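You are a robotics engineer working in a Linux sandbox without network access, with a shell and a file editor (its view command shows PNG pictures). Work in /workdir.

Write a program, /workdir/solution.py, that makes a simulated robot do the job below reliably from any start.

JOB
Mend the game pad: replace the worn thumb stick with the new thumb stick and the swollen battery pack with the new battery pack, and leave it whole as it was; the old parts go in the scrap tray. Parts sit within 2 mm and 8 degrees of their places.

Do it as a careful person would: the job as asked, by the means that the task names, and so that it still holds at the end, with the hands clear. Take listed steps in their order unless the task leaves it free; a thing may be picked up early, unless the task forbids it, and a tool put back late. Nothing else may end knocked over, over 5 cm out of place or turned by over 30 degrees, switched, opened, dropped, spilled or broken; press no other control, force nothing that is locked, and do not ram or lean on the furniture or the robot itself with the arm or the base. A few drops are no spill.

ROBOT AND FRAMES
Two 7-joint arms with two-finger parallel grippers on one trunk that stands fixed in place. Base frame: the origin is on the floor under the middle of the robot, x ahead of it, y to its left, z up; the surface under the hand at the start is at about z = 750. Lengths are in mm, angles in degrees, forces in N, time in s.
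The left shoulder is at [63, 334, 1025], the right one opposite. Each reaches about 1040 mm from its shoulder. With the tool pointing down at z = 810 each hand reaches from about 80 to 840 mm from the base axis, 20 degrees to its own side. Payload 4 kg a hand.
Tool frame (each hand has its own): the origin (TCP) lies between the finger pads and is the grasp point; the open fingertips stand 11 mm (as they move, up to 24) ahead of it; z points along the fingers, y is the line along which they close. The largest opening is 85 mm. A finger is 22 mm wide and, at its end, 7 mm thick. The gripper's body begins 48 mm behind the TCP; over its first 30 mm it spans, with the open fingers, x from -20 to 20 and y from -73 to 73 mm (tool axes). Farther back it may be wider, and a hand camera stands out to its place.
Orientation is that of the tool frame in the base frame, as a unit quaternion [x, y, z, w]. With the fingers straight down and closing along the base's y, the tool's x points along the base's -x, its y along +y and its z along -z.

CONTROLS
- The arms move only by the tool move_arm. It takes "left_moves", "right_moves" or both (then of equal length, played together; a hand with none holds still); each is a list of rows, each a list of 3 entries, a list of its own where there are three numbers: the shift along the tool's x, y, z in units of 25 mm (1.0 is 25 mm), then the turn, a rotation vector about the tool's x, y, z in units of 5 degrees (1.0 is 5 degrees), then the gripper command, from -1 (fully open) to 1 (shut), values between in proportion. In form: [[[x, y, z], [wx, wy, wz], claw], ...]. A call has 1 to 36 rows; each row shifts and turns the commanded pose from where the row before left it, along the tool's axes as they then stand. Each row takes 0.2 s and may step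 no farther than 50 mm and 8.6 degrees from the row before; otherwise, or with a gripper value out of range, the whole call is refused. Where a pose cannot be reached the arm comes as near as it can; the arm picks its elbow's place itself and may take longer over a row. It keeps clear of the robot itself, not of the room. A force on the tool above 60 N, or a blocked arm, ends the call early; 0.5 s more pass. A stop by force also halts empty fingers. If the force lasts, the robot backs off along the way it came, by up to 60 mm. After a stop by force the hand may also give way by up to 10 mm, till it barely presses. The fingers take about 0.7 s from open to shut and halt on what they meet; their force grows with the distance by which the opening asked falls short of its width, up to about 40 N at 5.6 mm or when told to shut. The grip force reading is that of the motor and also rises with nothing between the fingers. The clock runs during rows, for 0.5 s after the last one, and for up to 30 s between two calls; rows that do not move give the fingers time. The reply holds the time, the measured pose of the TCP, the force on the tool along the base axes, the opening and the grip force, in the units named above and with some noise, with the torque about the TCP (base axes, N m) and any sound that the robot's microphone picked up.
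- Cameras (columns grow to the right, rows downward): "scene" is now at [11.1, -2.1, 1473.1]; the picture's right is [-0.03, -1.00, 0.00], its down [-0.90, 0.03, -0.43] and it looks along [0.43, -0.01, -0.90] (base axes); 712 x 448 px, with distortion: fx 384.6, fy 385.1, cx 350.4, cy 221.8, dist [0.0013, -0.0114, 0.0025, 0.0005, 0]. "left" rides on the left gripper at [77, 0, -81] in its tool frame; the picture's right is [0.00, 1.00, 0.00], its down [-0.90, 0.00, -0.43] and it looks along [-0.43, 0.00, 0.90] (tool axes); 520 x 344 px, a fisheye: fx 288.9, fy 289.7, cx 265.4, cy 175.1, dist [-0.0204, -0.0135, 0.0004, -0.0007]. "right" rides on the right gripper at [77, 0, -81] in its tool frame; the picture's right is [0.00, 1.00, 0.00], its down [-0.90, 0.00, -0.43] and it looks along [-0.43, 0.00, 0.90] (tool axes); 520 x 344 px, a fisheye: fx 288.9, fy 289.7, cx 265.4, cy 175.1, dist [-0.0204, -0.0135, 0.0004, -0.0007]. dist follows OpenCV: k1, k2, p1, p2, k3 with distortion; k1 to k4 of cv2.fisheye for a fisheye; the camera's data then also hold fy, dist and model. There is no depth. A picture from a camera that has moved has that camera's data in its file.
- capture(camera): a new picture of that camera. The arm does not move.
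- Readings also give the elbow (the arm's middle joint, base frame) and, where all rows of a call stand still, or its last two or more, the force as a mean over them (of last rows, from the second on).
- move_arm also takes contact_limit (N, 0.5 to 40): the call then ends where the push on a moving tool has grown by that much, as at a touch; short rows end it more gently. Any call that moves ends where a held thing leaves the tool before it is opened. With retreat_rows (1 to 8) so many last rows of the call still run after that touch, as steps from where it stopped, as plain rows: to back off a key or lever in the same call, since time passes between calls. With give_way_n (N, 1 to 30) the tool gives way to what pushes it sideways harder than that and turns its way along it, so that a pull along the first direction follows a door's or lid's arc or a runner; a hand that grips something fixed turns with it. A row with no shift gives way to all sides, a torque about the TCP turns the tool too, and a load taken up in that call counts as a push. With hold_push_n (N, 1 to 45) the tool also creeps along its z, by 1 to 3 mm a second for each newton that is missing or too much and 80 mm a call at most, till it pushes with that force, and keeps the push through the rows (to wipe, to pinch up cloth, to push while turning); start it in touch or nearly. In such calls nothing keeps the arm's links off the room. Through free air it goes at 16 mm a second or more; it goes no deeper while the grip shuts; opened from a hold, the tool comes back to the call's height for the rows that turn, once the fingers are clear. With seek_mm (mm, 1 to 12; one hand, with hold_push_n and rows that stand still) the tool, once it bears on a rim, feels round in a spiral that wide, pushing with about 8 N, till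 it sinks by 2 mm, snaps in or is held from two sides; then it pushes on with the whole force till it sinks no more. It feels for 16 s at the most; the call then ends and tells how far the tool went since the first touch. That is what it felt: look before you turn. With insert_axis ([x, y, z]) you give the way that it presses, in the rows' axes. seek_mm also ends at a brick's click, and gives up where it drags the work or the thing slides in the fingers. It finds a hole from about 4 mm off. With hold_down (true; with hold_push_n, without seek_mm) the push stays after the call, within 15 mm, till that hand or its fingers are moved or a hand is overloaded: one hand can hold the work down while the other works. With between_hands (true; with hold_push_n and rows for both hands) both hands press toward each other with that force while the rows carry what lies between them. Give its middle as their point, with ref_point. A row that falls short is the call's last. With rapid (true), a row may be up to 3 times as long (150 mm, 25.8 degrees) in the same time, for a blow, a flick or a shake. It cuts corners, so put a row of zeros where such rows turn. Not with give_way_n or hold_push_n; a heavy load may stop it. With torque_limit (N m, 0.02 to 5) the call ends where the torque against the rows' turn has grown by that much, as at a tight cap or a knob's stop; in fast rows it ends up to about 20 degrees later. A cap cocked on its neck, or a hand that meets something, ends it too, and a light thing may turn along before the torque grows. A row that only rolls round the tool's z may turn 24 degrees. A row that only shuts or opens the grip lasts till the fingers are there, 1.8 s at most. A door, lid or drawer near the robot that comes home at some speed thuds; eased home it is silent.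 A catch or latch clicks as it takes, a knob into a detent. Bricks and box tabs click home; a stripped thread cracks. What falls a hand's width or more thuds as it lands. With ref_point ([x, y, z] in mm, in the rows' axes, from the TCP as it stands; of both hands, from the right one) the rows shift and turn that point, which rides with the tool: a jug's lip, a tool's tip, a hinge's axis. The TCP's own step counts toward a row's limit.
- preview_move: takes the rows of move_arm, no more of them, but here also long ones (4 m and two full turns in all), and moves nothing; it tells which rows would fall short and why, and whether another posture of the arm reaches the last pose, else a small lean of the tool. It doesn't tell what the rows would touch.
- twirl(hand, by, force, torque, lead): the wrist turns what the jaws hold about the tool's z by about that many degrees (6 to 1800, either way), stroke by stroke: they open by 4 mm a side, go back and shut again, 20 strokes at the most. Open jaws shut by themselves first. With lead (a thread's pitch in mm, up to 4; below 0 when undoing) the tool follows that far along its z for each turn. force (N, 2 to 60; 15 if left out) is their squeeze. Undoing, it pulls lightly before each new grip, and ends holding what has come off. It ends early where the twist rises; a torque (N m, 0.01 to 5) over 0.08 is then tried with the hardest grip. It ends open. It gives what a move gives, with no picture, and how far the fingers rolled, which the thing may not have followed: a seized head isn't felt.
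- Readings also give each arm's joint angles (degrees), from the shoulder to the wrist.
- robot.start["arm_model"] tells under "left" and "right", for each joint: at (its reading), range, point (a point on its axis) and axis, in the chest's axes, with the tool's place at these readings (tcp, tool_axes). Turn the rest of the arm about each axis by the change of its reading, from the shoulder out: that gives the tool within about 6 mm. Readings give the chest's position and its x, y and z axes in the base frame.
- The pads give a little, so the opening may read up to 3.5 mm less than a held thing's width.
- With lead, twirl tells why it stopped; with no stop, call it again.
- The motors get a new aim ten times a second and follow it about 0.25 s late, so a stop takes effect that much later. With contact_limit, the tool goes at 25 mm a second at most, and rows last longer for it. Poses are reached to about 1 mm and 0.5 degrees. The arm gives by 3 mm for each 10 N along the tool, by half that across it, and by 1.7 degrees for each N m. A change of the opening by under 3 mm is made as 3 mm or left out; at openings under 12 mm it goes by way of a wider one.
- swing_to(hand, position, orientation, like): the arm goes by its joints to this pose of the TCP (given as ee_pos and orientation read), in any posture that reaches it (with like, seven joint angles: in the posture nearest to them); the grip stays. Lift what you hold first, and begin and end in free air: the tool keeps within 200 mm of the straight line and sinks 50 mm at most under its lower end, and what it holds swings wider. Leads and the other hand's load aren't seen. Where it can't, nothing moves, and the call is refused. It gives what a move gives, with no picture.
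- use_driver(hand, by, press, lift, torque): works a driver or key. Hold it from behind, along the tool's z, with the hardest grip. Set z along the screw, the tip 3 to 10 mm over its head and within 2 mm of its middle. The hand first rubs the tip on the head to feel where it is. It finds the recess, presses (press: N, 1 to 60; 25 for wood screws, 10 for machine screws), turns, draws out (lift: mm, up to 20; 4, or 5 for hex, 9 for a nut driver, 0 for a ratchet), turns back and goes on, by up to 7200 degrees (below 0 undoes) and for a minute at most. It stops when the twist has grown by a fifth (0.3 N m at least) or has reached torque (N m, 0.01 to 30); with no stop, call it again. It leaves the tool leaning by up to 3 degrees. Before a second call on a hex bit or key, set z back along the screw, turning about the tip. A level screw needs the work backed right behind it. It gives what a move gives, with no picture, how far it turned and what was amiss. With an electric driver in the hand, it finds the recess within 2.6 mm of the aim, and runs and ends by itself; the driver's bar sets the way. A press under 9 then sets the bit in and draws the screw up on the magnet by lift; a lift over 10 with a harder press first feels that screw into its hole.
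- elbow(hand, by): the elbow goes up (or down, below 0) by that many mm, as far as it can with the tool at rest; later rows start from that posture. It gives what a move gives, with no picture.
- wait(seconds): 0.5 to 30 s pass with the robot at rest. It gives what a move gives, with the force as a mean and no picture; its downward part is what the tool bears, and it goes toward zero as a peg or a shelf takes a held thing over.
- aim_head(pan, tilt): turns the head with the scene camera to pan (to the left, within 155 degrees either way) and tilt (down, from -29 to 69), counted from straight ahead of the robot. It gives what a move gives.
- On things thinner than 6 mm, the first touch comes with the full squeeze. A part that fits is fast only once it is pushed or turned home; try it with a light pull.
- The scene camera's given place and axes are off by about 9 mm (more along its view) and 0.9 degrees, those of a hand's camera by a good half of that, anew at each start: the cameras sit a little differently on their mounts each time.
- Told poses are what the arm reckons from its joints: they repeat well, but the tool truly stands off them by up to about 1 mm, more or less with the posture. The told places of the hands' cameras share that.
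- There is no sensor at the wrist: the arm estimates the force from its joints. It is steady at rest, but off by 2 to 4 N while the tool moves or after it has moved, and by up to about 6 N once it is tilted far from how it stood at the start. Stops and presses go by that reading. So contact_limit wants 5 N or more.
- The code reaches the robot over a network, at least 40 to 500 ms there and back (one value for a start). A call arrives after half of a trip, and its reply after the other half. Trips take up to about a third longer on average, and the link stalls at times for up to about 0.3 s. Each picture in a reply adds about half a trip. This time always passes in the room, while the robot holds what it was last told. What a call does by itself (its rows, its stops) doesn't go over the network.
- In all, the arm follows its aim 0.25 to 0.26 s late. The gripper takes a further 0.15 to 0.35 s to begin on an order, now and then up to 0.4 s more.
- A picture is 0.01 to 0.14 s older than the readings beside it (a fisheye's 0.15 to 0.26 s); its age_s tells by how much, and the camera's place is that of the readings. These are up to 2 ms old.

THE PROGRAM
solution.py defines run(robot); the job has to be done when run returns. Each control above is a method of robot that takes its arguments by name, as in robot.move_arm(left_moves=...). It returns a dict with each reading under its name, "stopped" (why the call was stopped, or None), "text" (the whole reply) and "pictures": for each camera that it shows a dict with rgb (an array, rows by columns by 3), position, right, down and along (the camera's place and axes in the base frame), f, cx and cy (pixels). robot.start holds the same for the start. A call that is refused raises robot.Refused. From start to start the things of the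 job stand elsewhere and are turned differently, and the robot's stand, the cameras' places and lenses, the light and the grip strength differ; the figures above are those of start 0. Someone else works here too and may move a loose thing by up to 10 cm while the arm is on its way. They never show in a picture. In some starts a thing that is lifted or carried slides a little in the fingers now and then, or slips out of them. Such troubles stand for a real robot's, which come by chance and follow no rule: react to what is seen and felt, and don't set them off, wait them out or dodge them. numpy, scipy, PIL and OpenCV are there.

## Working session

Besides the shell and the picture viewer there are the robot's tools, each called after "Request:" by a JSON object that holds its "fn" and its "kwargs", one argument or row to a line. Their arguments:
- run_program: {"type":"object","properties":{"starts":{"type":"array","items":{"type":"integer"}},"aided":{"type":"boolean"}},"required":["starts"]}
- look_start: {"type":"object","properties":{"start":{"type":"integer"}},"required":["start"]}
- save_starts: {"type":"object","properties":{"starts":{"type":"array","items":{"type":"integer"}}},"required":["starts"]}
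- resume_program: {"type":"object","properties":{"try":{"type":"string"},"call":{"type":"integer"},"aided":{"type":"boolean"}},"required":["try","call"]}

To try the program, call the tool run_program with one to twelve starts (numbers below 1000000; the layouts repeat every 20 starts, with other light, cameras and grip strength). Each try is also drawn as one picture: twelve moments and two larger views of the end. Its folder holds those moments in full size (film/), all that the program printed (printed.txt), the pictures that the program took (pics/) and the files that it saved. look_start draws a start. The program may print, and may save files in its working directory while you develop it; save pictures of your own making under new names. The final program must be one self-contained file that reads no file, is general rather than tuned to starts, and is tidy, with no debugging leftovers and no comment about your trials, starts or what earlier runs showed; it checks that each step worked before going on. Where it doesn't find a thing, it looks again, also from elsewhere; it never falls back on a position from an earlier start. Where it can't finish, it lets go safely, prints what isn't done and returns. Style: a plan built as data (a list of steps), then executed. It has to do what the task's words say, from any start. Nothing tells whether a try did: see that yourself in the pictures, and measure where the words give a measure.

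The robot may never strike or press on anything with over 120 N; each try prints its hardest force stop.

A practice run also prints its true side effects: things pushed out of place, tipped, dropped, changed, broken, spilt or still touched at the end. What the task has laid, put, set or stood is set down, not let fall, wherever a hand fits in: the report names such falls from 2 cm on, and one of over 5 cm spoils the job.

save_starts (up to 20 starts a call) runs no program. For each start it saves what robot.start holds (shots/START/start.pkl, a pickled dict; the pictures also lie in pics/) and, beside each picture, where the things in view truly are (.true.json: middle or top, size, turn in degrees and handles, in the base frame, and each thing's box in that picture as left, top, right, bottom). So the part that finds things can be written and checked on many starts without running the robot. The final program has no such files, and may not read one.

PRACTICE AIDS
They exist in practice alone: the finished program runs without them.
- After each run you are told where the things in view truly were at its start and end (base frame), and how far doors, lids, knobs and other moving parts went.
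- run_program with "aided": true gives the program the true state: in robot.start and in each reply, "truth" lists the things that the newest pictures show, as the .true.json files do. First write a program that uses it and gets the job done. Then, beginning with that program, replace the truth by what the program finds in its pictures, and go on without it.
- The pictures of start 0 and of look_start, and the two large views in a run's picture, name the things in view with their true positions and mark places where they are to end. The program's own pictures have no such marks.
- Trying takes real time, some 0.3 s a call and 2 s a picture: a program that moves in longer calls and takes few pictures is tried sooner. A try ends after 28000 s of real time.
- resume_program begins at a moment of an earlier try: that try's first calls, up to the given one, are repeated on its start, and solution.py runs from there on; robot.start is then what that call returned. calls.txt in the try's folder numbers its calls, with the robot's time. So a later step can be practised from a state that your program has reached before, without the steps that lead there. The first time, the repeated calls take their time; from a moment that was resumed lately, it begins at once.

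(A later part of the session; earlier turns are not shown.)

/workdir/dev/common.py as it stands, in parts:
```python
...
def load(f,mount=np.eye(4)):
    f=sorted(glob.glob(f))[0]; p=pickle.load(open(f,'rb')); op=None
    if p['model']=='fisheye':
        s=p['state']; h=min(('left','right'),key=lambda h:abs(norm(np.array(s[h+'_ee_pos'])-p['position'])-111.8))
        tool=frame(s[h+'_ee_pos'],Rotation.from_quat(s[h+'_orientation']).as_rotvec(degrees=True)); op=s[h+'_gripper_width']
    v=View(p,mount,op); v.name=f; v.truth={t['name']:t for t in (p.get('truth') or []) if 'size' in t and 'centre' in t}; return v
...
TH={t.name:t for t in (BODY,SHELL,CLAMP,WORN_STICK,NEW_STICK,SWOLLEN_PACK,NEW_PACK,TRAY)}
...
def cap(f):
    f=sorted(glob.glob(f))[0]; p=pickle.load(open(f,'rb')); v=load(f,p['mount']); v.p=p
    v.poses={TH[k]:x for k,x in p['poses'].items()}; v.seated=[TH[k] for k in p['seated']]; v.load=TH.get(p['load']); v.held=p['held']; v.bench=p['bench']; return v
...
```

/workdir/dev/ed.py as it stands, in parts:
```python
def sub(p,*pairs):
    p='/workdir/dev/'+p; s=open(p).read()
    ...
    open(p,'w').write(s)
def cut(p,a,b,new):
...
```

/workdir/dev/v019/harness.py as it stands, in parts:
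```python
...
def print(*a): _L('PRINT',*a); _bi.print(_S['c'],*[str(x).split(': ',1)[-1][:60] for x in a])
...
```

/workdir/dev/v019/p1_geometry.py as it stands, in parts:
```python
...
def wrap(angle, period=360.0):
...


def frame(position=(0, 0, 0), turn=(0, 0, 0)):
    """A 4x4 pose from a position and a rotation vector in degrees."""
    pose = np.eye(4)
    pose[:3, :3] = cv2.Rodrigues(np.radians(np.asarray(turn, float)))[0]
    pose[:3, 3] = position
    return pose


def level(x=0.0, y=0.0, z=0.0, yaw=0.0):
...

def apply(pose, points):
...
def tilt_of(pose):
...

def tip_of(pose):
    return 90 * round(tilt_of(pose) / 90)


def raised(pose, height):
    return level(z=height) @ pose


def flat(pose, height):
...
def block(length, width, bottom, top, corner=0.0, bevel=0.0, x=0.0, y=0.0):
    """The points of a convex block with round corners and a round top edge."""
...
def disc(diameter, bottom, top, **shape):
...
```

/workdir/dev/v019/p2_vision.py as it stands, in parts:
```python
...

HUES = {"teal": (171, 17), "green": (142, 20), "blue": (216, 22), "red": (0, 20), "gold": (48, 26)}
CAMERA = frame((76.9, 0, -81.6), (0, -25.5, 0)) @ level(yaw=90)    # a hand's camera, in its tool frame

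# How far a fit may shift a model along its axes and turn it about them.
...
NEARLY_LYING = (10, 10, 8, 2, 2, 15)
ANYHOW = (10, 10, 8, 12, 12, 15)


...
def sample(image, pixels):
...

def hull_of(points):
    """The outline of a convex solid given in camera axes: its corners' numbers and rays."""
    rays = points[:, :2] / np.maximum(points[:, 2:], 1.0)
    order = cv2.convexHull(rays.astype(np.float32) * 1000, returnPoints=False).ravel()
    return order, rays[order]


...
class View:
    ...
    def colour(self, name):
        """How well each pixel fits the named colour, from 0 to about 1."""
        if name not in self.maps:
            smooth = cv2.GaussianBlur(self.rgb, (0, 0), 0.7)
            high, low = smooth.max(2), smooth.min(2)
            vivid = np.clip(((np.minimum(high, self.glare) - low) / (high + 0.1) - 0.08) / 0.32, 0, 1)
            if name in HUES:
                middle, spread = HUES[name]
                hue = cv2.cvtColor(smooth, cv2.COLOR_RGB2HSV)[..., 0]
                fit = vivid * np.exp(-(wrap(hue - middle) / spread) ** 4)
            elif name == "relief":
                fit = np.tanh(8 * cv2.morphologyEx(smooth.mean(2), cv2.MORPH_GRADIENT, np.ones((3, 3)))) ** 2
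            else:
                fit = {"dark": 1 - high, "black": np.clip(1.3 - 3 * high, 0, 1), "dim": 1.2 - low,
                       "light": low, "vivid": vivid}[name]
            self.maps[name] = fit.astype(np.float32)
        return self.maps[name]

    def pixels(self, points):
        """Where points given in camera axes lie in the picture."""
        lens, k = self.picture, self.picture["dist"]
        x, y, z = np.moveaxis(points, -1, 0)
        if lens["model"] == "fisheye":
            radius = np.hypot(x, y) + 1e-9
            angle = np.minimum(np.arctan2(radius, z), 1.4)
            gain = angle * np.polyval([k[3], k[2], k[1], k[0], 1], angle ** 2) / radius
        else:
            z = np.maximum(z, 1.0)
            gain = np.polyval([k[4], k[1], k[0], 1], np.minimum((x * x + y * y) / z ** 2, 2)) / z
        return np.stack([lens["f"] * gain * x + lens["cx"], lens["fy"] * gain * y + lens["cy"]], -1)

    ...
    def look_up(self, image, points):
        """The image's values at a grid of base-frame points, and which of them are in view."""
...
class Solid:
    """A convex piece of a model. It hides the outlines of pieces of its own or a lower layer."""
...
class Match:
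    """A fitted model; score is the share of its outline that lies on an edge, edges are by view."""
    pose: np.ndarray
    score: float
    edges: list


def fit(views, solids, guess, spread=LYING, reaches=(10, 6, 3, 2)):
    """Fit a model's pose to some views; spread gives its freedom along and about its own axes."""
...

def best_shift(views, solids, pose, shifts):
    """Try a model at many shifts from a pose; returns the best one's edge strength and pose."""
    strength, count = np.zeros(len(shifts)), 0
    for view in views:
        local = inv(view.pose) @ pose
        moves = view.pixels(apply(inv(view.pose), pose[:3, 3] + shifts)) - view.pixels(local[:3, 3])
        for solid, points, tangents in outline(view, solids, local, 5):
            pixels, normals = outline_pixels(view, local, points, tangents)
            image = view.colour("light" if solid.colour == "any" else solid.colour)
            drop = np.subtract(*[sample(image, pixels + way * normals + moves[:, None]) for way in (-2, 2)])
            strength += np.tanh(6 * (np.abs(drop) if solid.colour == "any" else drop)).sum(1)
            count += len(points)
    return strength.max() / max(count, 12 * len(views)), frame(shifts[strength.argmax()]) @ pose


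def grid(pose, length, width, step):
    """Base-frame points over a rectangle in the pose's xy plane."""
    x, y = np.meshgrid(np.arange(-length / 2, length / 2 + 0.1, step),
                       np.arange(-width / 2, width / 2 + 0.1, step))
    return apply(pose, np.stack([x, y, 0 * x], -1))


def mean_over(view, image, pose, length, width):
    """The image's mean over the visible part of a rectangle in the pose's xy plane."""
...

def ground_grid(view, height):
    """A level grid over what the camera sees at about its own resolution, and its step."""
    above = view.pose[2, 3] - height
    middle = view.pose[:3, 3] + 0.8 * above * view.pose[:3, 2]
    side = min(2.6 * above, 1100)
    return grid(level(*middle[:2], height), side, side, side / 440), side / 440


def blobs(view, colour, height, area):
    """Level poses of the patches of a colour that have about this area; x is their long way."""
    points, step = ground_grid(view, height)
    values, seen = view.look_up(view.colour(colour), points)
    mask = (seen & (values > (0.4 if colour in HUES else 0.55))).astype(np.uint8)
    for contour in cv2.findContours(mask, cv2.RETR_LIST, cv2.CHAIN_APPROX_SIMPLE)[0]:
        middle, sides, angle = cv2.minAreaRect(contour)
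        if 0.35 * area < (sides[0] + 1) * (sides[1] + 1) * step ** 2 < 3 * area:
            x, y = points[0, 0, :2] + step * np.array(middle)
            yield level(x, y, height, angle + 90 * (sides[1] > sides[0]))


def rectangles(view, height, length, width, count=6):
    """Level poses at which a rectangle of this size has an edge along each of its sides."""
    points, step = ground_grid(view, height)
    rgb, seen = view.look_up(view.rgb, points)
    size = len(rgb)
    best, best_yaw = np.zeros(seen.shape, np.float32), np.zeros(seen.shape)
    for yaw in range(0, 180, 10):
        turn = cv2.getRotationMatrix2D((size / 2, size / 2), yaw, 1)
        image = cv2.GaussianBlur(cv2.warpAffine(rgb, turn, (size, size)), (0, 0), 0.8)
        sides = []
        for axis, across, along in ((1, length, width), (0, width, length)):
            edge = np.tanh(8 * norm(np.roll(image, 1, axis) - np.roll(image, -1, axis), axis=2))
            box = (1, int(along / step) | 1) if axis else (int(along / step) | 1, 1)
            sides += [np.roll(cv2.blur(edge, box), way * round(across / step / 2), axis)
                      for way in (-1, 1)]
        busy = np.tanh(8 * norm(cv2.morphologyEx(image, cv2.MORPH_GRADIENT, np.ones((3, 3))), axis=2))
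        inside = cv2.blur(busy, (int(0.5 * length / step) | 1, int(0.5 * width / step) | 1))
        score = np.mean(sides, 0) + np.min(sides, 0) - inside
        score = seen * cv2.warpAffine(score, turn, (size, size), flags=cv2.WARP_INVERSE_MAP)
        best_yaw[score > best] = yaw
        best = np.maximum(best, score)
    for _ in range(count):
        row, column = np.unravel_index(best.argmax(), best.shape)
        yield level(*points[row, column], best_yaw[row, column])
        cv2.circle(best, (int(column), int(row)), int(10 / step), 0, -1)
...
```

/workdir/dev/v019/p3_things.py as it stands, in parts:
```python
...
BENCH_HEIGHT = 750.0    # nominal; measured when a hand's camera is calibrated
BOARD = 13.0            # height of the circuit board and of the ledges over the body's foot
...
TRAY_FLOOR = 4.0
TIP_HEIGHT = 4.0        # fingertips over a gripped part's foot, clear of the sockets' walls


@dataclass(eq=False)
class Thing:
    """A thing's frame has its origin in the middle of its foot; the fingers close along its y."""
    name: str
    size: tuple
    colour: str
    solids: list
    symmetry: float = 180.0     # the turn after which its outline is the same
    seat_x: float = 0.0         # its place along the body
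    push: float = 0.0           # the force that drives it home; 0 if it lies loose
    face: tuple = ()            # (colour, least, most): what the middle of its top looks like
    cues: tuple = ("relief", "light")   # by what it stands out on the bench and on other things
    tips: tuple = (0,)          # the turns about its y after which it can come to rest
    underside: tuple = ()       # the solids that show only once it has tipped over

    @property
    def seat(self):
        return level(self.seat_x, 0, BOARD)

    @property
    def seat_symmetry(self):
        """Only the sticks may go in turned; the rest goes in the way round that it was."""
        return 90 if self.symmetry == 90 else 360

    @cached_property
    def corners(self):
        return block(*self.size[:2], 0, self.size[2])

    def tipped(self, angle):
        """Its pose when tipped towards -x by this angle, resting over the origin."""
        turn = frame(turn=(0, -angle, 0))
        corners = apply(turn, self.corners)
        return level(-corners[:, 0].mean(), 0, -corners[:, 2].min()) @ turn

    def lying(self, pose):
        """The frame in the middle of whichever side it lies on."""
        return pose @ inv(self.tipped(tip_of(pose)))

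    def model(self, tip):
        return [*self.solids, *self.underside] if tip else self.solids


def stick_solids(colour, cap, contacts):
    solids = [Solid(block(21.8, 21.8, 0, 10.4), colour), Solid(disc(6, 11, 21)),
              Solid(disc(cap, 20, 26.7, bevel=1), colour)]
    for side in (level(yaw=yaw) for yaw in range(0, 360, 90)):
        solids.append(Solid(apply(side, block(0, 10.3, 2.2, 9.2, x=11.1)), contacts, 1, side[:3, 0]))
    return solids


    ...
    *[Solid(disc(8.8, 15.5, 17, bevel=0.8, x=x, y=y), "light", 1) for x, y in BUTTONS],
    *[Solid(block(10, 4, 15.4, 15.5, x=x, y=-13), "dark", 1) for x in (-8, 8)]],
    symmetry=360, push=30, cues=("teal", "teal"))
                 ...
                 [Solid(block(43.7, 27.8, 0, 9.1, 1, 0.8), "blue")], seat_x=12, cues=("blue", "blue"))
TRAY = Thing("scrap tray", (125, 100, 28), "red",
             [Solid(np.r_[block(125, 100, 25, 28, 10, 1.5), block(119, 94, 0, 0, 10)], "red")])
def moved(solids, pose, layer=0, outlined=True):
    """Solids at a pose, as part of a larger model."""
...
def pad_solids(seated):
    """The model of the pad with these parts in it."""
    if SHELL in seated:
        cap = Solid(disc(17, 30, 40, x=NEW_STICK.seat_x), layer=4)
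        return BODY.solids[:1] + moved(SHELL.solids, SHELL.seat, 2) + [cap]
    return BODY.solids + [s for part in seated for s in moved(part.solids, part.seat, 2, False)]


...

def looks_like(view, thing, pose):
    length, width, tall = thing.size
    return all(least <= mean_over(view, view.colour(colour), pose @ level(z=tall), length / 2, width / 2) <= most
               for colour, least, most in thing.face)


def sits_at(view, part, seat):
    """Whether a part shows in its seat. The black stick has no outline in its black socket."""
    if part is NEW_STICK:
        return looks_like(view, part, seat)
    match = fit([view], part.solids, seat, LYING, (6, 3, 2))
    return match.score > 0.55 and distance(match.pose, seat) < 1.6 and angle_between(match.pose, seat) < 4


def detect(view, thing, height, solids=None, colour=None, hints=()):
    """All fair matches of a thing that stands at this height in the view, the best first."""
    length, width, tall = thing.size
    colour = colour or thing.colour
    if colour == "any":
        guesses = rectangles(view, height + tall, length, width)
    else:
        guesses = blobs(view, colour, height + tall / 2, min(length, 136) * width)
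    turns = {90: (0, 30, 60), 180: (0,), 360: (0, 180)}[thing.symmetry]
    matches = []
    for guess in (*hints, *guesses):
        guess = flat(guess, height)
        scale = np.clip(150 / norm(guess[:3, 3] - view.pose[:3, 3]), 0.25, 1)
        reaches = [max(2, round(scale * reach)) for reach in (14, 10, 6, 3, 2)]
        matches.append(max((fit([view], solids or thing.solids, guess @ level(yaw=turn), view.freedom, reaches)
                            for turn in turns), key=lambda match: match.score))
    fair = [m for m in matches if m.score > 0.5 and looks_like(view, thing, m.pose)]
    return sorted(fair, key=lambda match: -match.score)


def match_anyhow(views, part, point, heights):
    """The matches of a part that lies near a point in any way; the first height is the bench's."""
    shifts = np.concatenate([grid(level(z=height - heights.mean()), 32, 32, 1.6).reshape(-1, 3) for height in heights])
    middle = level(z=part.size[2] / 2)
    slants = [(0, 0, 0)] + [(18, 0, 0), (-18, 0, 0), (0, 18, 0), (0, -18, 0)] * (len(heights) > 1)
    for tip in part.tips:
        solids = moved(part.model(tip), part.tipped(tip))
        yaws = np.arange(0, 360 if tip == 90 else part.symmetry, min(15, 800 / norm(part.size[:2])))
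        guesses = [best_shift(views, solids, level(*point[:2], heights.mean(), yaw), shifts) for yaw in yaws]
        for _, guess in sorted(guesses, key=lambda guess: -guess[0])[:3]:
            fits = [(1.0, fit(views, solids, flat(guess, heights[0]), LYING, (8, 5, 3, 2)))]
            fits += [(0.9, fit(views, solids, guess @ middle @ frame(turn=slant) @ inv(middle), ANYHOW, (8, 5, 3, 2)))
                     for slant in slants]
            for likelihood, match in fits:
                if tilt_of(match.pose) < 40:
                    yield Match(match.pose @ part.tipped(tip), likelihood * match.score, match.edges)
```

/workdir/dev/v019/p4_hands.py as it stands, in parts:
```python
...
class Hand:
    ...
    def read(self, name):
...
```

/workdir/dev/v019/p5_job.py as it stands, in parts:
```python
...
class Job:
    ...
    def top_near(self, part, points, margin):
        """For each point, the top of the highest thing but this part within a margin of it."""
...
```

View /workdir/dev/m.png

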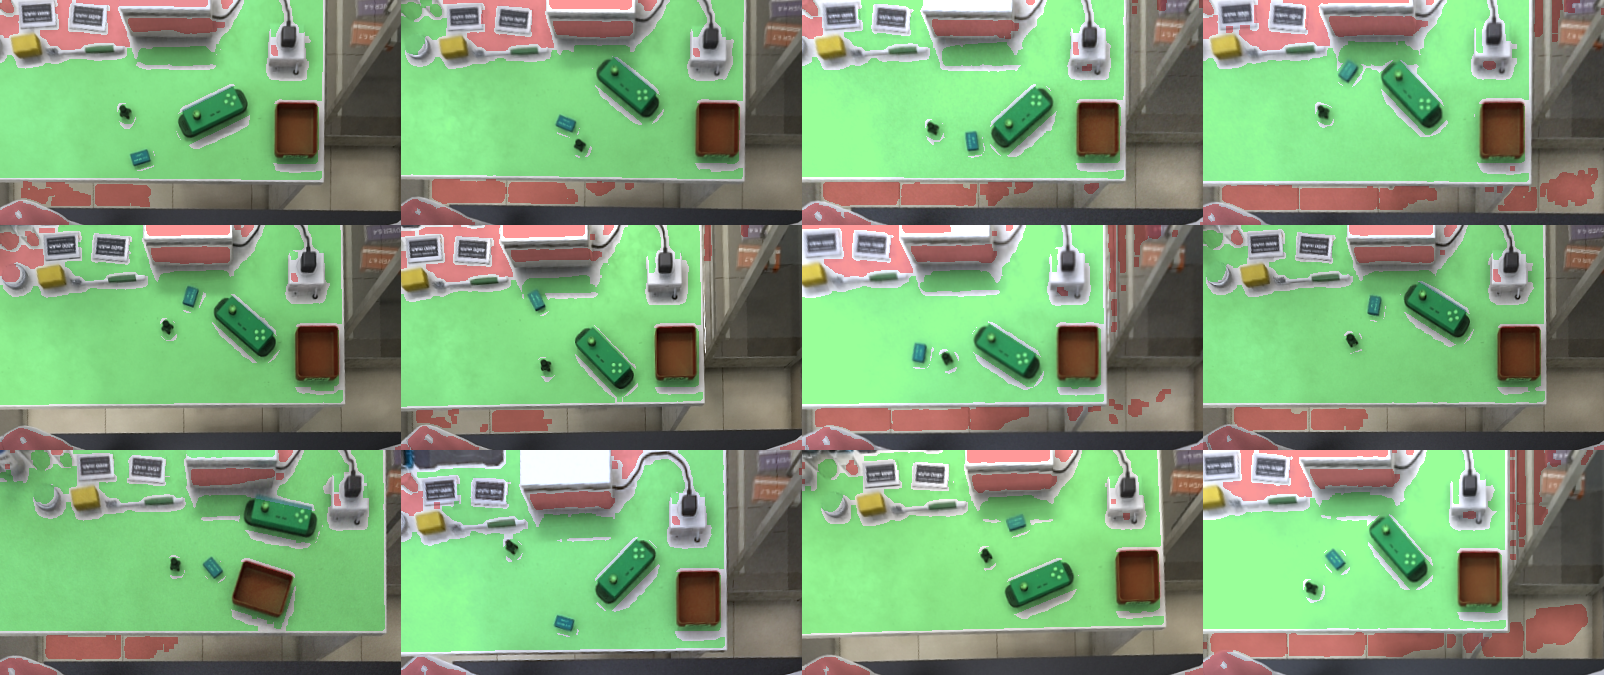

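```bash
cd /workdir && cat dev/mock.py; cat dev/ed.py dev/build.sh dev/res.sh dev/smoke.py dev/mockall.sh
```

```text
"""Crude offline stand-in for the robot: python3 dev/mock.py FIRST LAST [p_slip p_move]"""
import sys,os,json,pickle,time,io,contextlib
sys.path.insert(0,'/workdir/dev'); from kin import Arm
src=open('/workdir/solution.py').read()
os.makedirs('/tmp/mock',exist_ok=True); os.chdir('/tmp/mock')
exec(src.split('# ======== dev harness')[0])
np.set_printoptions(precision=1,suppress=True)
class Refused(Exception): pass
COL={BODY:[(70,72,80),(30,105,60)]+[(210,185,90)]*3+[(25,25,25)]*8,SHELL:[(45,140,128)]+[(225,222,210)]*4+[(70,70,70)]*2,CLAMP:[(165,167,170)],WORN_STICK:[(125,115,85),(90,90,90),(185,175,150)]+[(110,70,20)]*4,NEW_STICK:[(40,40,42),(30,30,30),(35,35,35)]+[(170,170,160)]*4,SWOLLEN_PACK:[(175,172,162)],NEW_PACK:[(50,110,200)],TRAY:[(190,60,55)]}
class Mock:
    Refused=Refused
    def __init__(s,n,ps=0,pm=0):
        s.r=np.random.default_rng(n); s.ps,s.pm=ps,pm; s.start=pickle.load(open(f'/workdir/shots/{n%20}/start.pkl','rb')); T={}
        for c in('scene','left','right'): T.update({t['name']:t for t in json.load(open(f'/workdir/shots/{n%20}/pics/000_{c}.true.json'))['things'] if 'size' in t and 'centre' in t})
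        L=lambda k:level(*T[k]['centre'][:2],750,T[k]['yaw'])
        s.P={BODY:L('game pad body'),NEW_STICK:L('thumb stick'),NEW_PACK:L('battery pack'),TRAY:L('scrap tray')@level(yaw=90)}
        s.inpad=[SHELL,CLAMP,WORN_STICK,SWOLLEN_PACK]; s.fast=set(s.inpad[:3]); px,py,_=T['heating plate plug']['centre']; s.ex,s.ey=px-305,py-120
        s.clutter=[(level(px+85,py+280,750),120,200,80),(level(px,py,750),70,70,54),(level(px-10,py+490,750),15,190,17),(level(px+100,py+700,750),230,250,40)]
        s.arm={h:Arm(s.start,h) for h in('left','right')}; s.q={h:np.array(s.start[h+'_joint angles']) for h in s.arm}
        s.T={h:frame(s.start[h+'_ee_pos'],Rotation.from_quat(s.start[h+'_orientation']).as_rotvec(degrees=True)) for h in s.arm}
        s.w={h:85. for h in s.arm}; s.load={h:None for h in s.arm}; s.t=0; s.n=0; s.notes=[]; s.pics=0
        s.mount={h:frame(s.r.normal(0,3,3),s.r.normal(0,.4,3)) for h in('left','right','scene')}; s.sync()
        for h in s.arm: s.start['pictures'][h]['position']=(s.T[h]@CAMERA)[:3,3]
    def sync(s):
        for p in s.inpad: s.P[p]=s.P[BODY]@p.seat
        for h,l in s.load.items():
            if l: s.P[l[0]]=s.T[h]@l[1]
    def note(s,x):
        if not s.notes or s.notes[-1][1]!=x: s.notes.append((s.n,x))
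    def top(s,pts,skip):
        z=np.where((pts[:,0]>s.ex)&(pts[:,1]>s.ey),750.,0)
        for t,P in s.P.items():
            if t is not skip and not any(l and l[0] is t for l in s.load.values()):
                l=np.abs(apply(inv(P),pts)); h=t.size[2]+0*z
                if t is TRAY: h[(l[:,0]<58)&(l[:,1]<46)]=4
                if t is BODY: h[:]=13
                if t.symmetry==90 and skip is SHELL and t in s.inpad and distance(s.P[SHELL],s.P[BODY])<4: continue
                z=np.maximum(z,np.where(gap_to(t,P,pts)<=0,P[2,3]+h,0))
        for P,a,b,c in s.clutter:
            l=np.abs(apply(inv(P),pts)); z=np.maximum(z,np.where((l[:,0]<a/2)&(l[:,1]<b/2),750+c,0))
        return z
    def support(s,p,P):
        seat=s.P[BODY]@p.seat
        if distance(P,seat)<4 and abs(wrap(yaw_of(P)-yaw_of(seat),p.symmetry))<5: return 763+(0 if distance(P,seat)<1.1 else 3)
        return s.top(grid(P,*p.size[:2],2).reshape(-1,3),p).max()
    def depth(s,h,T):
        w=s.w[h]; pts=np.concatenate([grid(T@level(0,k*(w/2+4)*(h=="left"),tip_reach(w)),22,6,3).reshape(-1,3) for k in(-1,1)]); l=s.load[h]
        d=(s.top(pts,l and l[0])-pts[:,2]).max()
        pts=apply(T,[[x,y,-48 if y==0 else -60-w/5] for x in(-20,20) for y in(-59-w/8,0,59+w/8)]+[[100,0,-62],[60,0,-62]]); d=max(d,(s.top(pts,l and l[0])-pts[:,2]).max())
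        if l: P=T@l[1]; d=max(d,s.support(l[0],P)-apply(P,block(*l[0].size[:2],0,9))[:,2].min())
        return d
    def ik(s,h,T):
        a,q=s.arm[h],s.q[h].copy(); W=np.ones(7)
        for _ in range(12):
            p,R,pt,ax=a.fk(q); e=np.r_[(T[:3,3]-p)/300,Rotation.from_matrix(T[:3,:3]@R.T).as_rotvec()]
            if norm(e)<2e-3: s.q[h]=q; return True
            J=np.r_[np.cross(ax,p-pt).T/300,ax.T]*W; q=q+np.degrees(J.T@np.linalg.solve(J@J.T+1e-4*np.eye(6),e))
            W[(q<a.rng[:,0])|(q>a.rng[:,1])]=0; q=np.clip(q,*a.rng.T)
        return False
    def reply(s,dt,stopped=None,text='',**k):
        s.t+=dt+.9; s.n+=1; r=dict(stopped=stopped,text=text,clock=s.t,**k)
        for h in s.arm: r.update({h+'_ee_pos':np.round(s.T[h][:3,3],1),h+'_orientation':Rotation.from_matrix(s.T[h][:3,:3]).as_quat(),h+'_force':[0,0,0],h+'_gripper_width':round(s.w[h],1),h+'_joint angles':s.q[h]})
        if s.n>1500: raise SystemError('too long')
        return r
    def drop(s,h):
        p=s.load[h][0]; P=s.P[p]; s.load[h]=None; z=s.support(p,P)
        if P[2,3]-z>20: s.note('fall %s %d'%(p.name,P[2,3]-z))
        s.P[p]=level(*P[:2,3],z,yaw_of(P))
        if z==763 and distance(P,s.P[BODY]@p.seat)<1.1: s.inpad.append(p)
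    def meddle(s):
        if s.r.random()<s.pm and all(T[2,3]>800 for T in s.T.values()):
            c=[t for t,P in s.P.items() if P[2,3]==750 and t is not TRAY]+[TRAY]*(WORN_STICK in s.inpad); t=c[s.r.integers(len(c))]
            for _ in range(30):
                P=level(*s.r.uniform(-70,70,2))@s.P[t]@level(yaw=s.r.uniform(-20,20))
                old=dict(s.P); [s.P.pop(p) for p in s.inpad if t is BODY]
                ok=(s.top(grid(P,t.size[0]+50,t.size[1]+50,5).reshape(-1,3),t)==750).all(); s.P=old
                if ok: s.P[t]=P; s.sync(); s.note('MOVED '+t.name); break
    def move_arm(s,left_moves=None,right_moves=None,contact_limit=None,hold_push_n=None,**k):
        h='left' if left_moves else 'right'; rows=left_moves or right_moves; text=''; dt=0
        if len(rows)>36 or any(norm(r[0])>2 or norm(r[1])>1.72 for r in rows): raise Refused('rows')
        s.meddle(); want=(1-rows[0][2])*42.5
        if s.load[h] and want>s.w[h]: s.drop(h)
        if not s.load[h]:
            for p in sorted(s.P,key=lambda p:-p.size[1]):
                l=inv(s.T[h])@s.P[p]; yaw=round(yaw_of(inv(l))/90)*90; w=p.size[1-yaw//90%2]
                if want<w<s.w[h] and p not in(BODY,TRAY) and abs(l[0,3])<12 and abs(l[1,3])<8 and 0<l[2,3]-tip_reach(w)<min(p.size[2],16)-1:
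                    l[1,3]=0; s.load[h]=(p,l); want=w
                    if p in s.inpad: s.inpad.remove(p)
                    if p in s.fast: s.fast.remove(p); text+='heard: pop\n'
                    break
            s.w[h]=want
        for sh,tu,_ in rows:
            dt+=max(.2,norm(sh) if contact_limit else 0); T=s.T[h]@frame(np.array(sh)*25,np.array(tu)*5); l=s.load[h]
            if not s.ik(h,T): s.note('reach %s %s'%(h,s.q[h][[2,3,6]])); return s.reply(dt,None,'out of reach')
            d=s.depth(h,T) if T[2,3]<900 else -99
            if hold_push_n:
                if d<2: s.T[h]=raised(T,d); s.sync()
                if l and l[0].push and hold_push_n>24 and l[0] not in s.fast and s.support(l[0],s.P[l[0]])==763: s.fast.add(l[0]); text+='heard: snap\n'
                continue
            if d>.3 and contact_limit: s.T[h]=raised(T,d); s.sync(); return s.reply(dt,'touch',text)
            if d>2: s.note('COLLISION %s %d'%(h,d//5*5))
            s.T[h]=T; s.sync()
            if l and d<-5 and s.r.random()<s.ps:
                if s.r.random()<.5: s.note('SLIDE '+l[0].name); s.load[h]=(l[0],frame((s.r.normal(0,.5),0,s.r.uniform(1,3)))@l[1]); s.sync()
                else: s.drop(h); s.w[h]=0; s.note('SLIP %s z%d'%(l[0].name,s.P[l[0]][2,3])); return s.reply(dt,'left the tool',text)
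        return s.reply(dt,None,text)
    def swing_to(s,hand,position,orientation,like):
        s.meddle(); T=frame(position,Rotation.from_quat(orientation).as_rotvec(degrees=True)); q=s.q[hand]; s.q[hand]=np.clip(like,*s.arm[hand].rng.T)
        if not s.ik(hand,T): s.q[hand]=q; raise Refused('no posture')
        s.T[hand]=T; return s.reply(1+np.abs(q-s.q[hand]).max()/22)
    def aim_head(s,**k): return s.reply(1)
    def wait(s,seconds): return s.reply(seconds)
    def capture(s,camera):
        s.pics+=1; pic=dict(s.start['pictures'][camera])
        if camera!='scene': C=s.T[camera]@CAMERA; pic.update(position=C[:3,3],right=C[:3,0],down=C[:3,1],along=C[:3,2])
        v=View(pic,s.mount[camera]); H,W=pic['rgb'].shape[:2]; im=np.full((3*H,3*W,3),(225,226,215),'u1'); I=inv(v.pose)
        def paint(pts,col):
            l=apply(I,pts); l=l[l[:,2]>3]
            if len(l)<3: return
            o,_=hull_of(l); r=l[np.r_[o,o[0]]]; r=np.concatenate([np.linspace(a,b,int(norm(a-b)/8)+2) for a,b in zip(r,r[1:])])
            cv2.fillPoly(im,[np.round((v.pixels(r)*3+1)*16).astype('i4')],col,cv2.LINE_8,4)
        paint(grid(level(s.ex-150,0,750),300,1600,20).reshape(-1,3),(70,70,75)); paint(grid(level(500,s.ey-200,750),900,400,20).reshape(-1,3),(150,135,105))
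        for P,a,b,c in s.clutter: paint(apply(P,block(a,b,0,c)),(120,120,115))
        items=[(apply(P,so.points),c,so.layer*3*(t is BODY)-24*(t is TRAY)+(2 if so.facing is not None else 0)) for t,P in s.P.items() for so,c in zip(t.solids,COL[t]) if so.facing is None or np.dot(so.facing,apply(inv(P),v.pose[:3,3])-so.points[0])>0]
        items+=[(apply(s.P[NEW_PACK],block(a,4,9.2,9.2,y=y)),(130,170,230),0) for a,y in((34,5.5),(14,-5.5))]+[(apply(s.P[SWOLLEN_PACK],disc(10,9.5,9.5,x=11,y=-5)),(190,140,50),0),(apply(s.P[BODY],block(134,56,13,15.6)),(25,25,25),0)]
        for pts,c,b in sorted(items,key=lambda i:i[0][:,2].max()+i[2]): paint(pts,c)
        for h in s.arm:
            for f in finger_solids(s.w[h]): paint(apply(s.T[h],f),(55,55,55))
        pic['rgb']=np.clip(cv2.resize(im,(W,H),interpolation=cv2.INTER_AREA)+s.r.normal(0,1.5,(H,W,3)),0,255).astype('u1')
        return s.reply(0,pictures={camera:pic})
if __name__=='__main__':
  for n in range(int(sys.argv[1]),int(sys.argv[2])+1):
    m=Mock(n,*map(float,sys.argv[3:])); t0=time.time(); out=[]
    import builtins
    print=lambda *a: m.note('"'+' '.join(a)[-75:])
    if os.environ.get('LOG'): exec('#'+src.split('# ======== dev harness')[1])
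    run(m); print=builtins.print
    ok=m.fast=={SHELL,CLAMP,NEW_STICK} and NEW_PACK in m.inpad and all(m.P[p][2,3]==754 for p in(WORN_STICK,SWOLLEN_PACK))
    print(n,'OK' if ok else 'FAIL','t%d calls %d pics %d real %d'%(m.t,m.n,m.pics,time.time()-t0),*['\n    %d %s'%x for x in m.notes[:int(os.environ.get('N',7))]],flush=True)

def sub(p,*pairs):
    p='/workdir/dev/'+p; s=open(p).read()
    for a,b in zip(pairs[::2],pairs[1::2]):
        assert s.count(a)==1,(p,a,s.count(a)); s=s.replace(a,b)
    open(p,'w').write(s)
def cut(p,a,b,new):
    p='/workdir/dev/'+p; s=open(p).read(); i=s.index(a); j=s.index(b,i) if b else len(s); open(p,'w').write(s[:i]+new+s[j:])
G,V,T,H,J='p1_geometry.py','p2_vision.py','p3_things.py','p4_hands.py','p5_job.py'
#!/bin/bash
cd /workdir; cat dev/p0_head.py dev/p1_geometry.py dev/p2_vision.py dev/p3_things.py dev/p4_hands.py dev/p5_job.py > solution.py
[ "$1" = final ] || cat dev/harness.py >> solution.py
python3 -m py_compile solution.py
#!/bin/bash
# res.sh RUN_startN CALL [STEPS] : build solution.py that resumes from the saved state
cd /workdir; dev/build.sh; python3 - "$@" <<'F'
import sys,base64,lzma
d=open('/workdir/runs/%s/state_%03d.pkl'%(sys.argv[1],int(sys.argv[2])),'rb').read()+open('/workdir/runs/%s/base.pkl'%sys.argv[1],'rb').read()
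open('/workdir/solution.py','a').write('\nSTEPS=%s\nRESUME=%r\n'%((sys.argv[3:]or[0])[0],base64.b64encode(lzma.compress(d,preset=1))))
F
import runpy,sys,os
sys.argv=['x']; g={}; exec(open('/workdir/dev/mock.py').read().split("if __name__")[0],g)
class R(g['Mock']):
    def reply(s,*a,**k):
        if s.n>260: raise KeyboardInterrupt
        return super().reply(*a,**k)
try: runpy.run_path('/workdir/solution.py')['run'](R(1))
except KeyboardInterrupt: print('cut')
#!/bin/bash
cd /workdir; export OMP_NUM_THREADS=1; a=$1; b=$2; shift 2; m=$(((a+b)/2))
timeout 570 python3 dev/mock.py $a $m "$@" > /tmp/a.txt 2>&1 &
timeout 570 python3 dev/mock.py $((m+1)) $b "$@" > /tmp/b.txt 2>&1; wait; cat /tmp/a.txt /tmp/b.txt | grep -v "is mended\|take the hands clear"
```

```bash
cd /workdir && python3 - <<'EOF'
exec(open('/workdir/dev/ed.py').read())
# ---------------- geometry
cut(G,'def tip_of','def raised','')
sub(G,'def frame(position','''def ramp(value, start, end):
    """From 0 at start to 1 at end."""
    return np.clip((value - start) / (end - start), 0, 1)


def frame(position''')
# ---------------- vision
cut(V,'HUES =','CAMERA =','''HUES = {"teal": (171, 17), "green": (142, 20), "blue": (216, 22),
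        "red": (0, 20), "rust": (31, 13), "gold": (48, 26)}
''')
sub(V,'ANYHOW = (10, 10, 8, 12, 12, 15)\n','')
sub(V,'def hull_of(points):','''def blurred(image, sigma):
    return cv2.GaussianBlur(image, (0, 0), sigma)


def ridges(image, width):
    """What stands out of an image and is narrower than this."""
    return cv2.morphologyEx(image, cv2.MORPH_TOPHAT, np.ones((width, width)))


def likeness(rgb, colour, glare):
    """How well each pixel fits the named colour, from 0 to about 1."""
    high, low, hue = rgb.max(2), rgb.min(2), cv2.cvtColor(rgb, cv2.COLOR_RGB2HSV)[..., 0]
    tint = (np.minimum(high, glare) - low) / (high + 0.1)

    def hue_near(middle, spread):
        return np.exp(-(wrap(hue - middle) / spread) ** 4)

    def pale():
        return ramp(low, 0.2, 0.36) * ramp(tint, 0.2, 0.12)

    def crinkled():
        return ramp(cv2.blur(np.abs(cv2.Laplacian(blurred(high, 1), -1)), (7, 7)), 0.002, 0.005)

    if colour in HUES:
        return ramp(tint, 0.08, 0.4) * hue_near(*HUES[colour])
    return {"dark": lambda: 1 - high,
            "light": lambda: low,
            "pale": pale,
            "foil": lambda: pale() * (1 + crinkled()) / 2,
            "black": lambda: ramp(high, 0.6, 0.42) * ramp(tint, 0.3, 0.17),
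            "beige": lambda: ramp(tint, 0.05, 0.12) * ramp(tint, 0.5, 0.35) * hue_near(48, 24),
            "ink": lambda: ramp(blurred(ridges(low, 7) * hue_near(216, 40), 1.5), 0.02, 0.1)}[colour]()


def hull_of(points):''')
cut(V,'        """How well each pixel fits the named colour, from 0 to about 1."""\n        if name','    def pixels','''        if name not in self.maps:
            self.maps[name] = likeness(blurred(self.rgb, 0.7), name, self.glare).astype(np.float32)
        return self.maps[name]

''')
sub(V,'''    """A fitted model; score is the share of its outline that lies on an edge, edges are by view."""
    pose: np.ndarray
    score: float
    edges: list
''','''    """A model's pose, how well it agrees with some views (1 at best) and the edges found in each."""
    pose: np.ndarray
    score: float
    edges: list = None


def ranked(matches):
    return sorted(matches, key=lambda match: -match.score)
''')
cut(V,'def best_shift','def grid(','')
cut(V,'def ground_grid',None,'''def blobs(view, colour, height, area):
    """Level poses of the patches of a colour that have about this area; x is their long way."""
    above = view.pose[2, 3] - height
    side = min(2.6 * above, 1100)
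    step = side / 440
    points = grid(level(*apply(view.pose, (0, 0, 0.8 * above))[:2], height), side, side, step)
    values, seen = view.look_up(view.colour(colour), points)
    mask = (seen & (values > (0.4 if colour in HUES else 0.55))).astype(np.uint8)
    for contour in cv2.findContours(mask, cv2.RETR_LIST, cv2.CHAIN_APPROX_SIMPLE)[0]:
        middle, sides, angle = cv2.minAreaRect(contour)
        if 0.35 * area < (sides[0] + 1) * (sides[1] + 1) * step ** 2 < 3 * area:
            x, y = points[0, 0, :2] + step * np.array(middle)
            yield level(x, y, height, angle + 90 * (sides[1] > sides[0]))


def bare_bench(view, points, covered):
    """Which of a grid's points are plain bench top, in sight or covered by a thing that can be moved."""
    rgb, seen = view.look_up(blurred(view.rgb, 1.0), points)
    high, low = rgb.max(2), rgb.min(2)
    relief = cv2.morphologyEx(rgb.mean(2), cv2.MORPH_GRADIENT, np.ones((3, 3)))
    plain = (seen & (low > 0.55) & (high - low < 0.14 * high) & (relief < 0.07)).astype(np.uint8)
    labels = cv2.connectedComponents(cv2.morphologyEx(plain, cv2.MORPH_OPEN, np.ones((3, 3))))[1]
    bench = labels == np.bincount(labels[labels > 0], minlength=1).argmax()
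    extent = cv2.fillConvexPoly(0 * plain, cv2.convexHull(cv2.findNonZero(bench.astype(np.uint8))), 1)
    return cv2.morphologyEx(extent & (bench | covered), cv2.MORPH_CLOSE, np.ones((5, 5)))


def edge_field(image, faint):
    """Each pixel's edge direction as the cosine and sine of its double; 0 where no edge is sharp."""
    dx, dy = cv2.Sobel(image, cv2.CV_32F, 1, 0), cv2.Sobel(image, cv2.CV_32F, 0, 1)
    xx, yy, xy = (cv2.transform(a * b, np.ones((1, 3))) for a, b in ((dx, dx), (dy, dy), (dx, dy)))
    sharp = ridges(np.sqrt(xx + yy), 5) ** 2
    return np.dstack([xx - yy, 2 * xy]) * (sharp / (sharp + faint ** 2) / (xx + yy + 1e-6))[..., None]


''')
# ---------------- things
cut(T,'@dataclass(eq=False)','def stick_solids','''@dataclass(eq=False)
class Thing:
    """A thing's frame has its origin in the middle of its foot; the fingers close along its y."""
    name: str
    size: tuple
    colour: str                 # by which it stands out on the bench, if it does
    solids: list
    symmetry: float = 180.0     # the turn after which its outline is the same
    seat_x: float = 0.0         # its place along the body
    push: float = 0.0           # the force that drives it home; 0 if it lies loose
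    paints: tuple = ()          # the colours of its solids of layer 0 and of layer 1
    details: tuple = ()         # further solids, too faint or too seldom seen for an outline fit
    most_tilt: float = 180.0    # after a fall

    @property
    def seat(self):
        return level(self.seat_x, 0, BOARD)

    @property
    def seat_symmetry(self):
        """Only the sticks may go in turned; the rest goes in the way round that it was."""
        return 90 if self.symmetry == 90 else 360

    @cached_property
    def corners(self):
        return block(*self.size[:2], 0, self.size[2])

    @cached_property
    def points(self):
        return np.concatenate([solid.points for solid in (*self.solids, *self.details)])

    def middle(self, pose):
        return apply(pose, (0, 0, self.size[2] / 2))

    def turns(self, tilt_step, step):
        """The ways that it can be turned."""
        for tilt in np.arange(0, self.most_tilt + 1, tilt_step):
            count = max(1, round(360 / step * np.sin(np.radians(tilt))))
            for way, spin in product(np.arange(count) * 360 / count, np.arange(0, self.symmetry, step)):
                yield level(yaw=way) @ frame(turn=(0, tilt, 0)) @ level(yaw=spin)


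''')
cut(T,'''    *[Solid(block(10, 4, 15.4, 15.5, x=x, y=-13), "dark", 1)''','TRAY = Thing','''    *[Solid(block(10, 4, 15.4, 15.5, x=x, y=-13), "dark", 2) for x in (-8, 8)]],
    symmetry=360, push=30, paints=("teal", "pale"), most_tilt=45)
CLAMP = Thing(
    "battery clamp", (14, 35.6, 11), "", [Solid(block(13.8, 35.4, 10.5, 10.9), "any")],
    seat_x=12, push=30, paints=("pale",),
    details=[Solid(block(13.8, 1.4, 0, 10.9, y=y), "any") for y in (-17, 17)])
WORN_STICK = Thing(
    "worn thumb stick", (22, 22, 27), "", stick_solids("any", ""),
    symmetry=90, seat_x=-41, push=30, paints=("beige", "rust"),
    details=[Solid(disc(15, 10.4, 12)), Solid(disc(9, 26.8, 26.8), facing=UP), *stick_solids("", "rust")[3:]])
NEW_STICK = Thing(
    "new thumb stick", (22, 22, 27), "dark", stick_solids("dark", "light"),
    symmetry=90, seat_x=-41, push=30, paints=("black", "pale"))
SWOLLEN_PACK = Thing(
    "swollen battery pack", (44, 28, 9), "",
    [Solid(np.r_[block(43.4, 27.4, 6, 9.2, 3, 2), block(38, 22, 0, 0)], "any"),
     Solid(disc(9, 9.6, 9.6, x=11.3, y=-5), "rust", 1, UP)],
    symmetry=360, seat_x=12, paints=("foil", "rust"))
NEW_PACK = Thing(
    "new battery pack", (44, 28, 9), "blue", [Solid(block(43.7, 27.8, 0, 9.1, 1, 0.8), "blue")],
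    seat_x=12, paints=("blue", "ink"), details=[Solid(block(16, 4, 9.1, 9.1, y=y), "ink", 1, UP) for y in (-5, 5)])
''')
sub(T,'def stick_solids(colour, cap, contacts):','def stick_solids(colour, contacts):','disc(cap, 20','disc(16, 20',
 'TIP_HEIGHT = 4.0        # fingertips over a gripped part\'s foot, clear of the sockets\' walls\n','UP = (0, 0, 1)\n',
 'layer=4)','layer=5)',
 '''stick_solids("any", ""),''','''stick_solids("any", "rust"),''',''', *stick_solids("", "rust")[3:]]''',']')
cut(T,'def looks_like','def sits_at','''def looks_like(view, part, pose):
    """Whether the middle of a part's top has its colour."""
    length, width, tall = part.size
    return mean_over(view, view.colour(part.paints[0]), pose @ level(z=tall), length / 2, width / 2) > 0.35


''')
cut(T,'def detect(',None,'''def detect(view, thing, height, solids=None, colour=None, hints=()):
    """All fair matches of a thing that stands at this height in the view, the best first."""
    length, width, tall = thing.size
    colour = colour or thing.colour
    guesses = blobs(view, colour, height + tall / 2, min(length, 136) * width) if colour else ()
    turns = {90: (0, 30, 60), 180: (0,), 360: (0, 180)}[thing.symmetry]
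    matches = []
    for guess in (*hints, *guesses):
        guess = flat(guess, height)
        scale = np.clip(150 / norm(guess[:3, 3] - view.pose[:3, 3]), 0.25, 1)
        reaches = [max(2, round(scale * reach)) for reach in ((14, 10, 6, 3, 2) if colour else (5, 3, 2))]
        matches += ranked(fit([view], solids or thing.solids, guess @ level(yaw=turn), view.freedom, reaches)
                          for turn in turns)[:1]
    return ranked(m for m in matches if m.score > 0.5 and (colour in HUES or looks_like(view, thing, m.pose)))


class Cube:
    """A space within reach of a point, made ready for trying a part's poses against some views.

    Each view is laid out on the level plane through the point, in cells so many of which span the
    part. top_near(points, margin) gives the heights of what else is there.
    """

    def __init__(self, views, part, top_near, middle, reach, cells):
        self.part, self.middle, self.cell = part, np.array(middle, float), norm(part.size) / cells
        self.size, steps = int(1.15 * cells) + 4, int(reach / self.cell)
        square = grid(level(), 2 * steps * self.cell, 2 * steps * self.cell, self.cell)
        self.under, self.beside = (top_near(square + middle, margin) for margin in (-2, norm(part.size) / 2))
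        heights = np.arange(max(-reach, BENCH_HEIGHT + 4 - middle[2]), reach, self.cell)
        self.shifts = square + heights[:, None, None, None] * UP
        side = (self.size - 1 + 2 * steps) * self.cell
        plane, self.sights = grid(level(*middle), side, side, self.cell), []
        for view in views:
            eye = view.pose[:3, 3] - middle
            blur = max(0.6, 0.5 * self.cell * view.picture["f"] / norm(eye))
            rgb, seen = view.look_up(blurred(np.sqrt(view.rgb), blur), plane)
            own, *marks = (view.look_up(view.colour(paint), plane)[0] for paint in part.paints)
            image = np.dstack([edge_field(rgb, 0.1), own - 1, *marks]) * seen[..., None]
            self.sights.append((eye, image, self.cast(self.shifts, eye).reshape(len(heights), -1, 2) + steps))

    def cast(self, points, eye):
        """The cells of the plane, counted from its middle, against which the eye sees these points."""
        return (eye[:2] + (points[..., :2] - eye[:2]) * eye[2] / (eye[2] - points[..., 2:])) / self.cell

    def sketch(self, pose, eye):
        """The part's edges and paints as the eye would see them, weighted so that a full match makes 1."""
        image = np.zeros((self.size, self.size, 3), np.uint8)
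        pieces = [(solid, apply(pose, solid.points)) for solid in (*self.part.solids, *self.part.details)]
        pieces.sort(key=lambda piece: (piece[0].layer, -norm(piece[1].mean(0) - eye)))
        for number, (solid, points) in enumerate(pieces):
            if solid.facing is None or pose[:3, :3] @ solid.facing @ (eye - points[0]) > 0.15 * norm(eye):
                corners = cv2.convexHull(np.int32(16 * self.cast(points, eye) + 8 * (self.size - 1)))
                paints = [255 * bool(solid.colour and solid.layer == layer) for layer in (0, 1)]
                cv2.fillConvexPoly(image, corners, [60 + 60 * (number % 4), *paints], cv2.LINE_AA, 4)
        image = image.astype(np.float32) / 255
        edges, own, marks = edge_field(image, 1.2), image[..., 1], image[..., 2] * 40 / self.size
        whole = np.hypot(edges[..., 0], edges[..., 1]).sum() + marks.sum()
        return np.dstack([edges / whole, 0.7 * own / own.sum(), marks / whole][:1 + len(self.part.paints)])

    def match(self, turn):
        """The best place for the part so turned, where it rests on something; a low one is likelier."""
        pose = frame(-self.part.middle(turn)) @ turn
        scores = np.mean([sample(cv2.matchTemplate(image, self.sketch(pose, eye), cv2.TM_CCORR), cells)
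                          for eye, image, cells in self.sights], axis=0).reshape(self.shifts.shape[:3])
        heights = self.middle[2] + self.shifts[:, :1, :1, 2]
        feet = heights + apply(pose, self.part.points)[:, 2].min()
        rests = (heights > self.under - 3) & (BENCH_HEIGHT - self.cell < feet) & (feet < self.beside + self.cell)
        scores = np.where(rests, scores - 0.004 * (heights - BENCH_HEIGHT), -1)
        best = np.unravel_index(scores.argmax(), scores.shape)
        return Match(frame(self.middle + self.shifts[best]) @ pose, scores[best])

    def refine(self, turn, steps):
        best = self.match(turn)
        for step, axis, way in product(steps, np.eye(3)[::-1], (-1, 1)):
            best = ranked([best, self.match(frame(turn=way * step * axis) @ best.pose)])[0]
        return best


def match_anyhow(views, part, top_near, point):
    """The best matches of a part that lies near a point, turned in any way."""
    matches = ranked(map(Cube(views, part, top_near, point, 40, 22).match, part.turns(22.5, 22.5)))
    for count, cells, steps in ((24, 36, (10, 6)), (5, 56, (10, 6, 4, 2))):
        matches = ranked(Cube(views, part, top_near, part.middle(match.pose), 0.15 * norm(part.size), cells)
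                         .refine(match.pose, steps) for match in matches[:count])
    return matches


''')
EOF
cat > dev/t7.py <<'EOF'
exec(open('dev/common.py').read()); exec(open('dev/p4_hands.py').read()); exec(open('dev/p5_job.py').read())
import time; cv2.setNumThreads(1)
S=pickle.load(open('dev/set.pkl','rb')); neg={}; pos={}; t0=time.time(); n=0
for i,(name,near,fs,pt,t) in enumerate(S):
    if not any(a in name for a in sys.argv[2:]) or (not near and len(neg.get(name,[]))>=int(sys.argv[1])) or i<int(os.environ.get('FROM',0)): continue
    vs=[cap(f) for f in fs]; part=TH[name]; j=Job.__new__(Job); v=vs[-1]; j.poses,j.seated,j.bench=v.poses,v.seated,v.bench
    m=match_anyhow(vs,part,lambda p,g:j.top_near(part,p,g),(*pt,765))[0]; c=part.middle(m.pose); n+=1
    if near or (t and norm(c-t[0])<8): pos.setdefault(name,[]).append('%d:%.2f e%d t%d/%d'%(i,m.score,norm(c-t[0]),tilt_of(m.pose),t[2]))
    else: neg.setdefault(name,[]).append((round(float(m.score),2),i))
for k in pos: print(k,' | '.join(pos[k]),'\n   neg',sorted(neg.get(k,[]))[::-1][:6])
print('%.1fs each'%((time.time()-t0)/n))
EOF
cat > dev/t7.sh <<'EOF'
cd /workdir; export OMP_NUM_THREADS=1 OPENBLAS_NUM_THREADS=1; (python3 dev/t7.py $1 "new thumb" worn shell > /tmp/a.txt 2>&1 & python3 dev/t7.py $1 "new batt" swollen clamp > /tmp/b.txt 2>&1; wait); cat /tmp/a.txt /tmp/b.txt
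EOF
bash dev/t7.sh 10
```

```text
Still running in the background as job /tmp/bash_jobs.1000/b37c349f9d8f (pid 5921).
```

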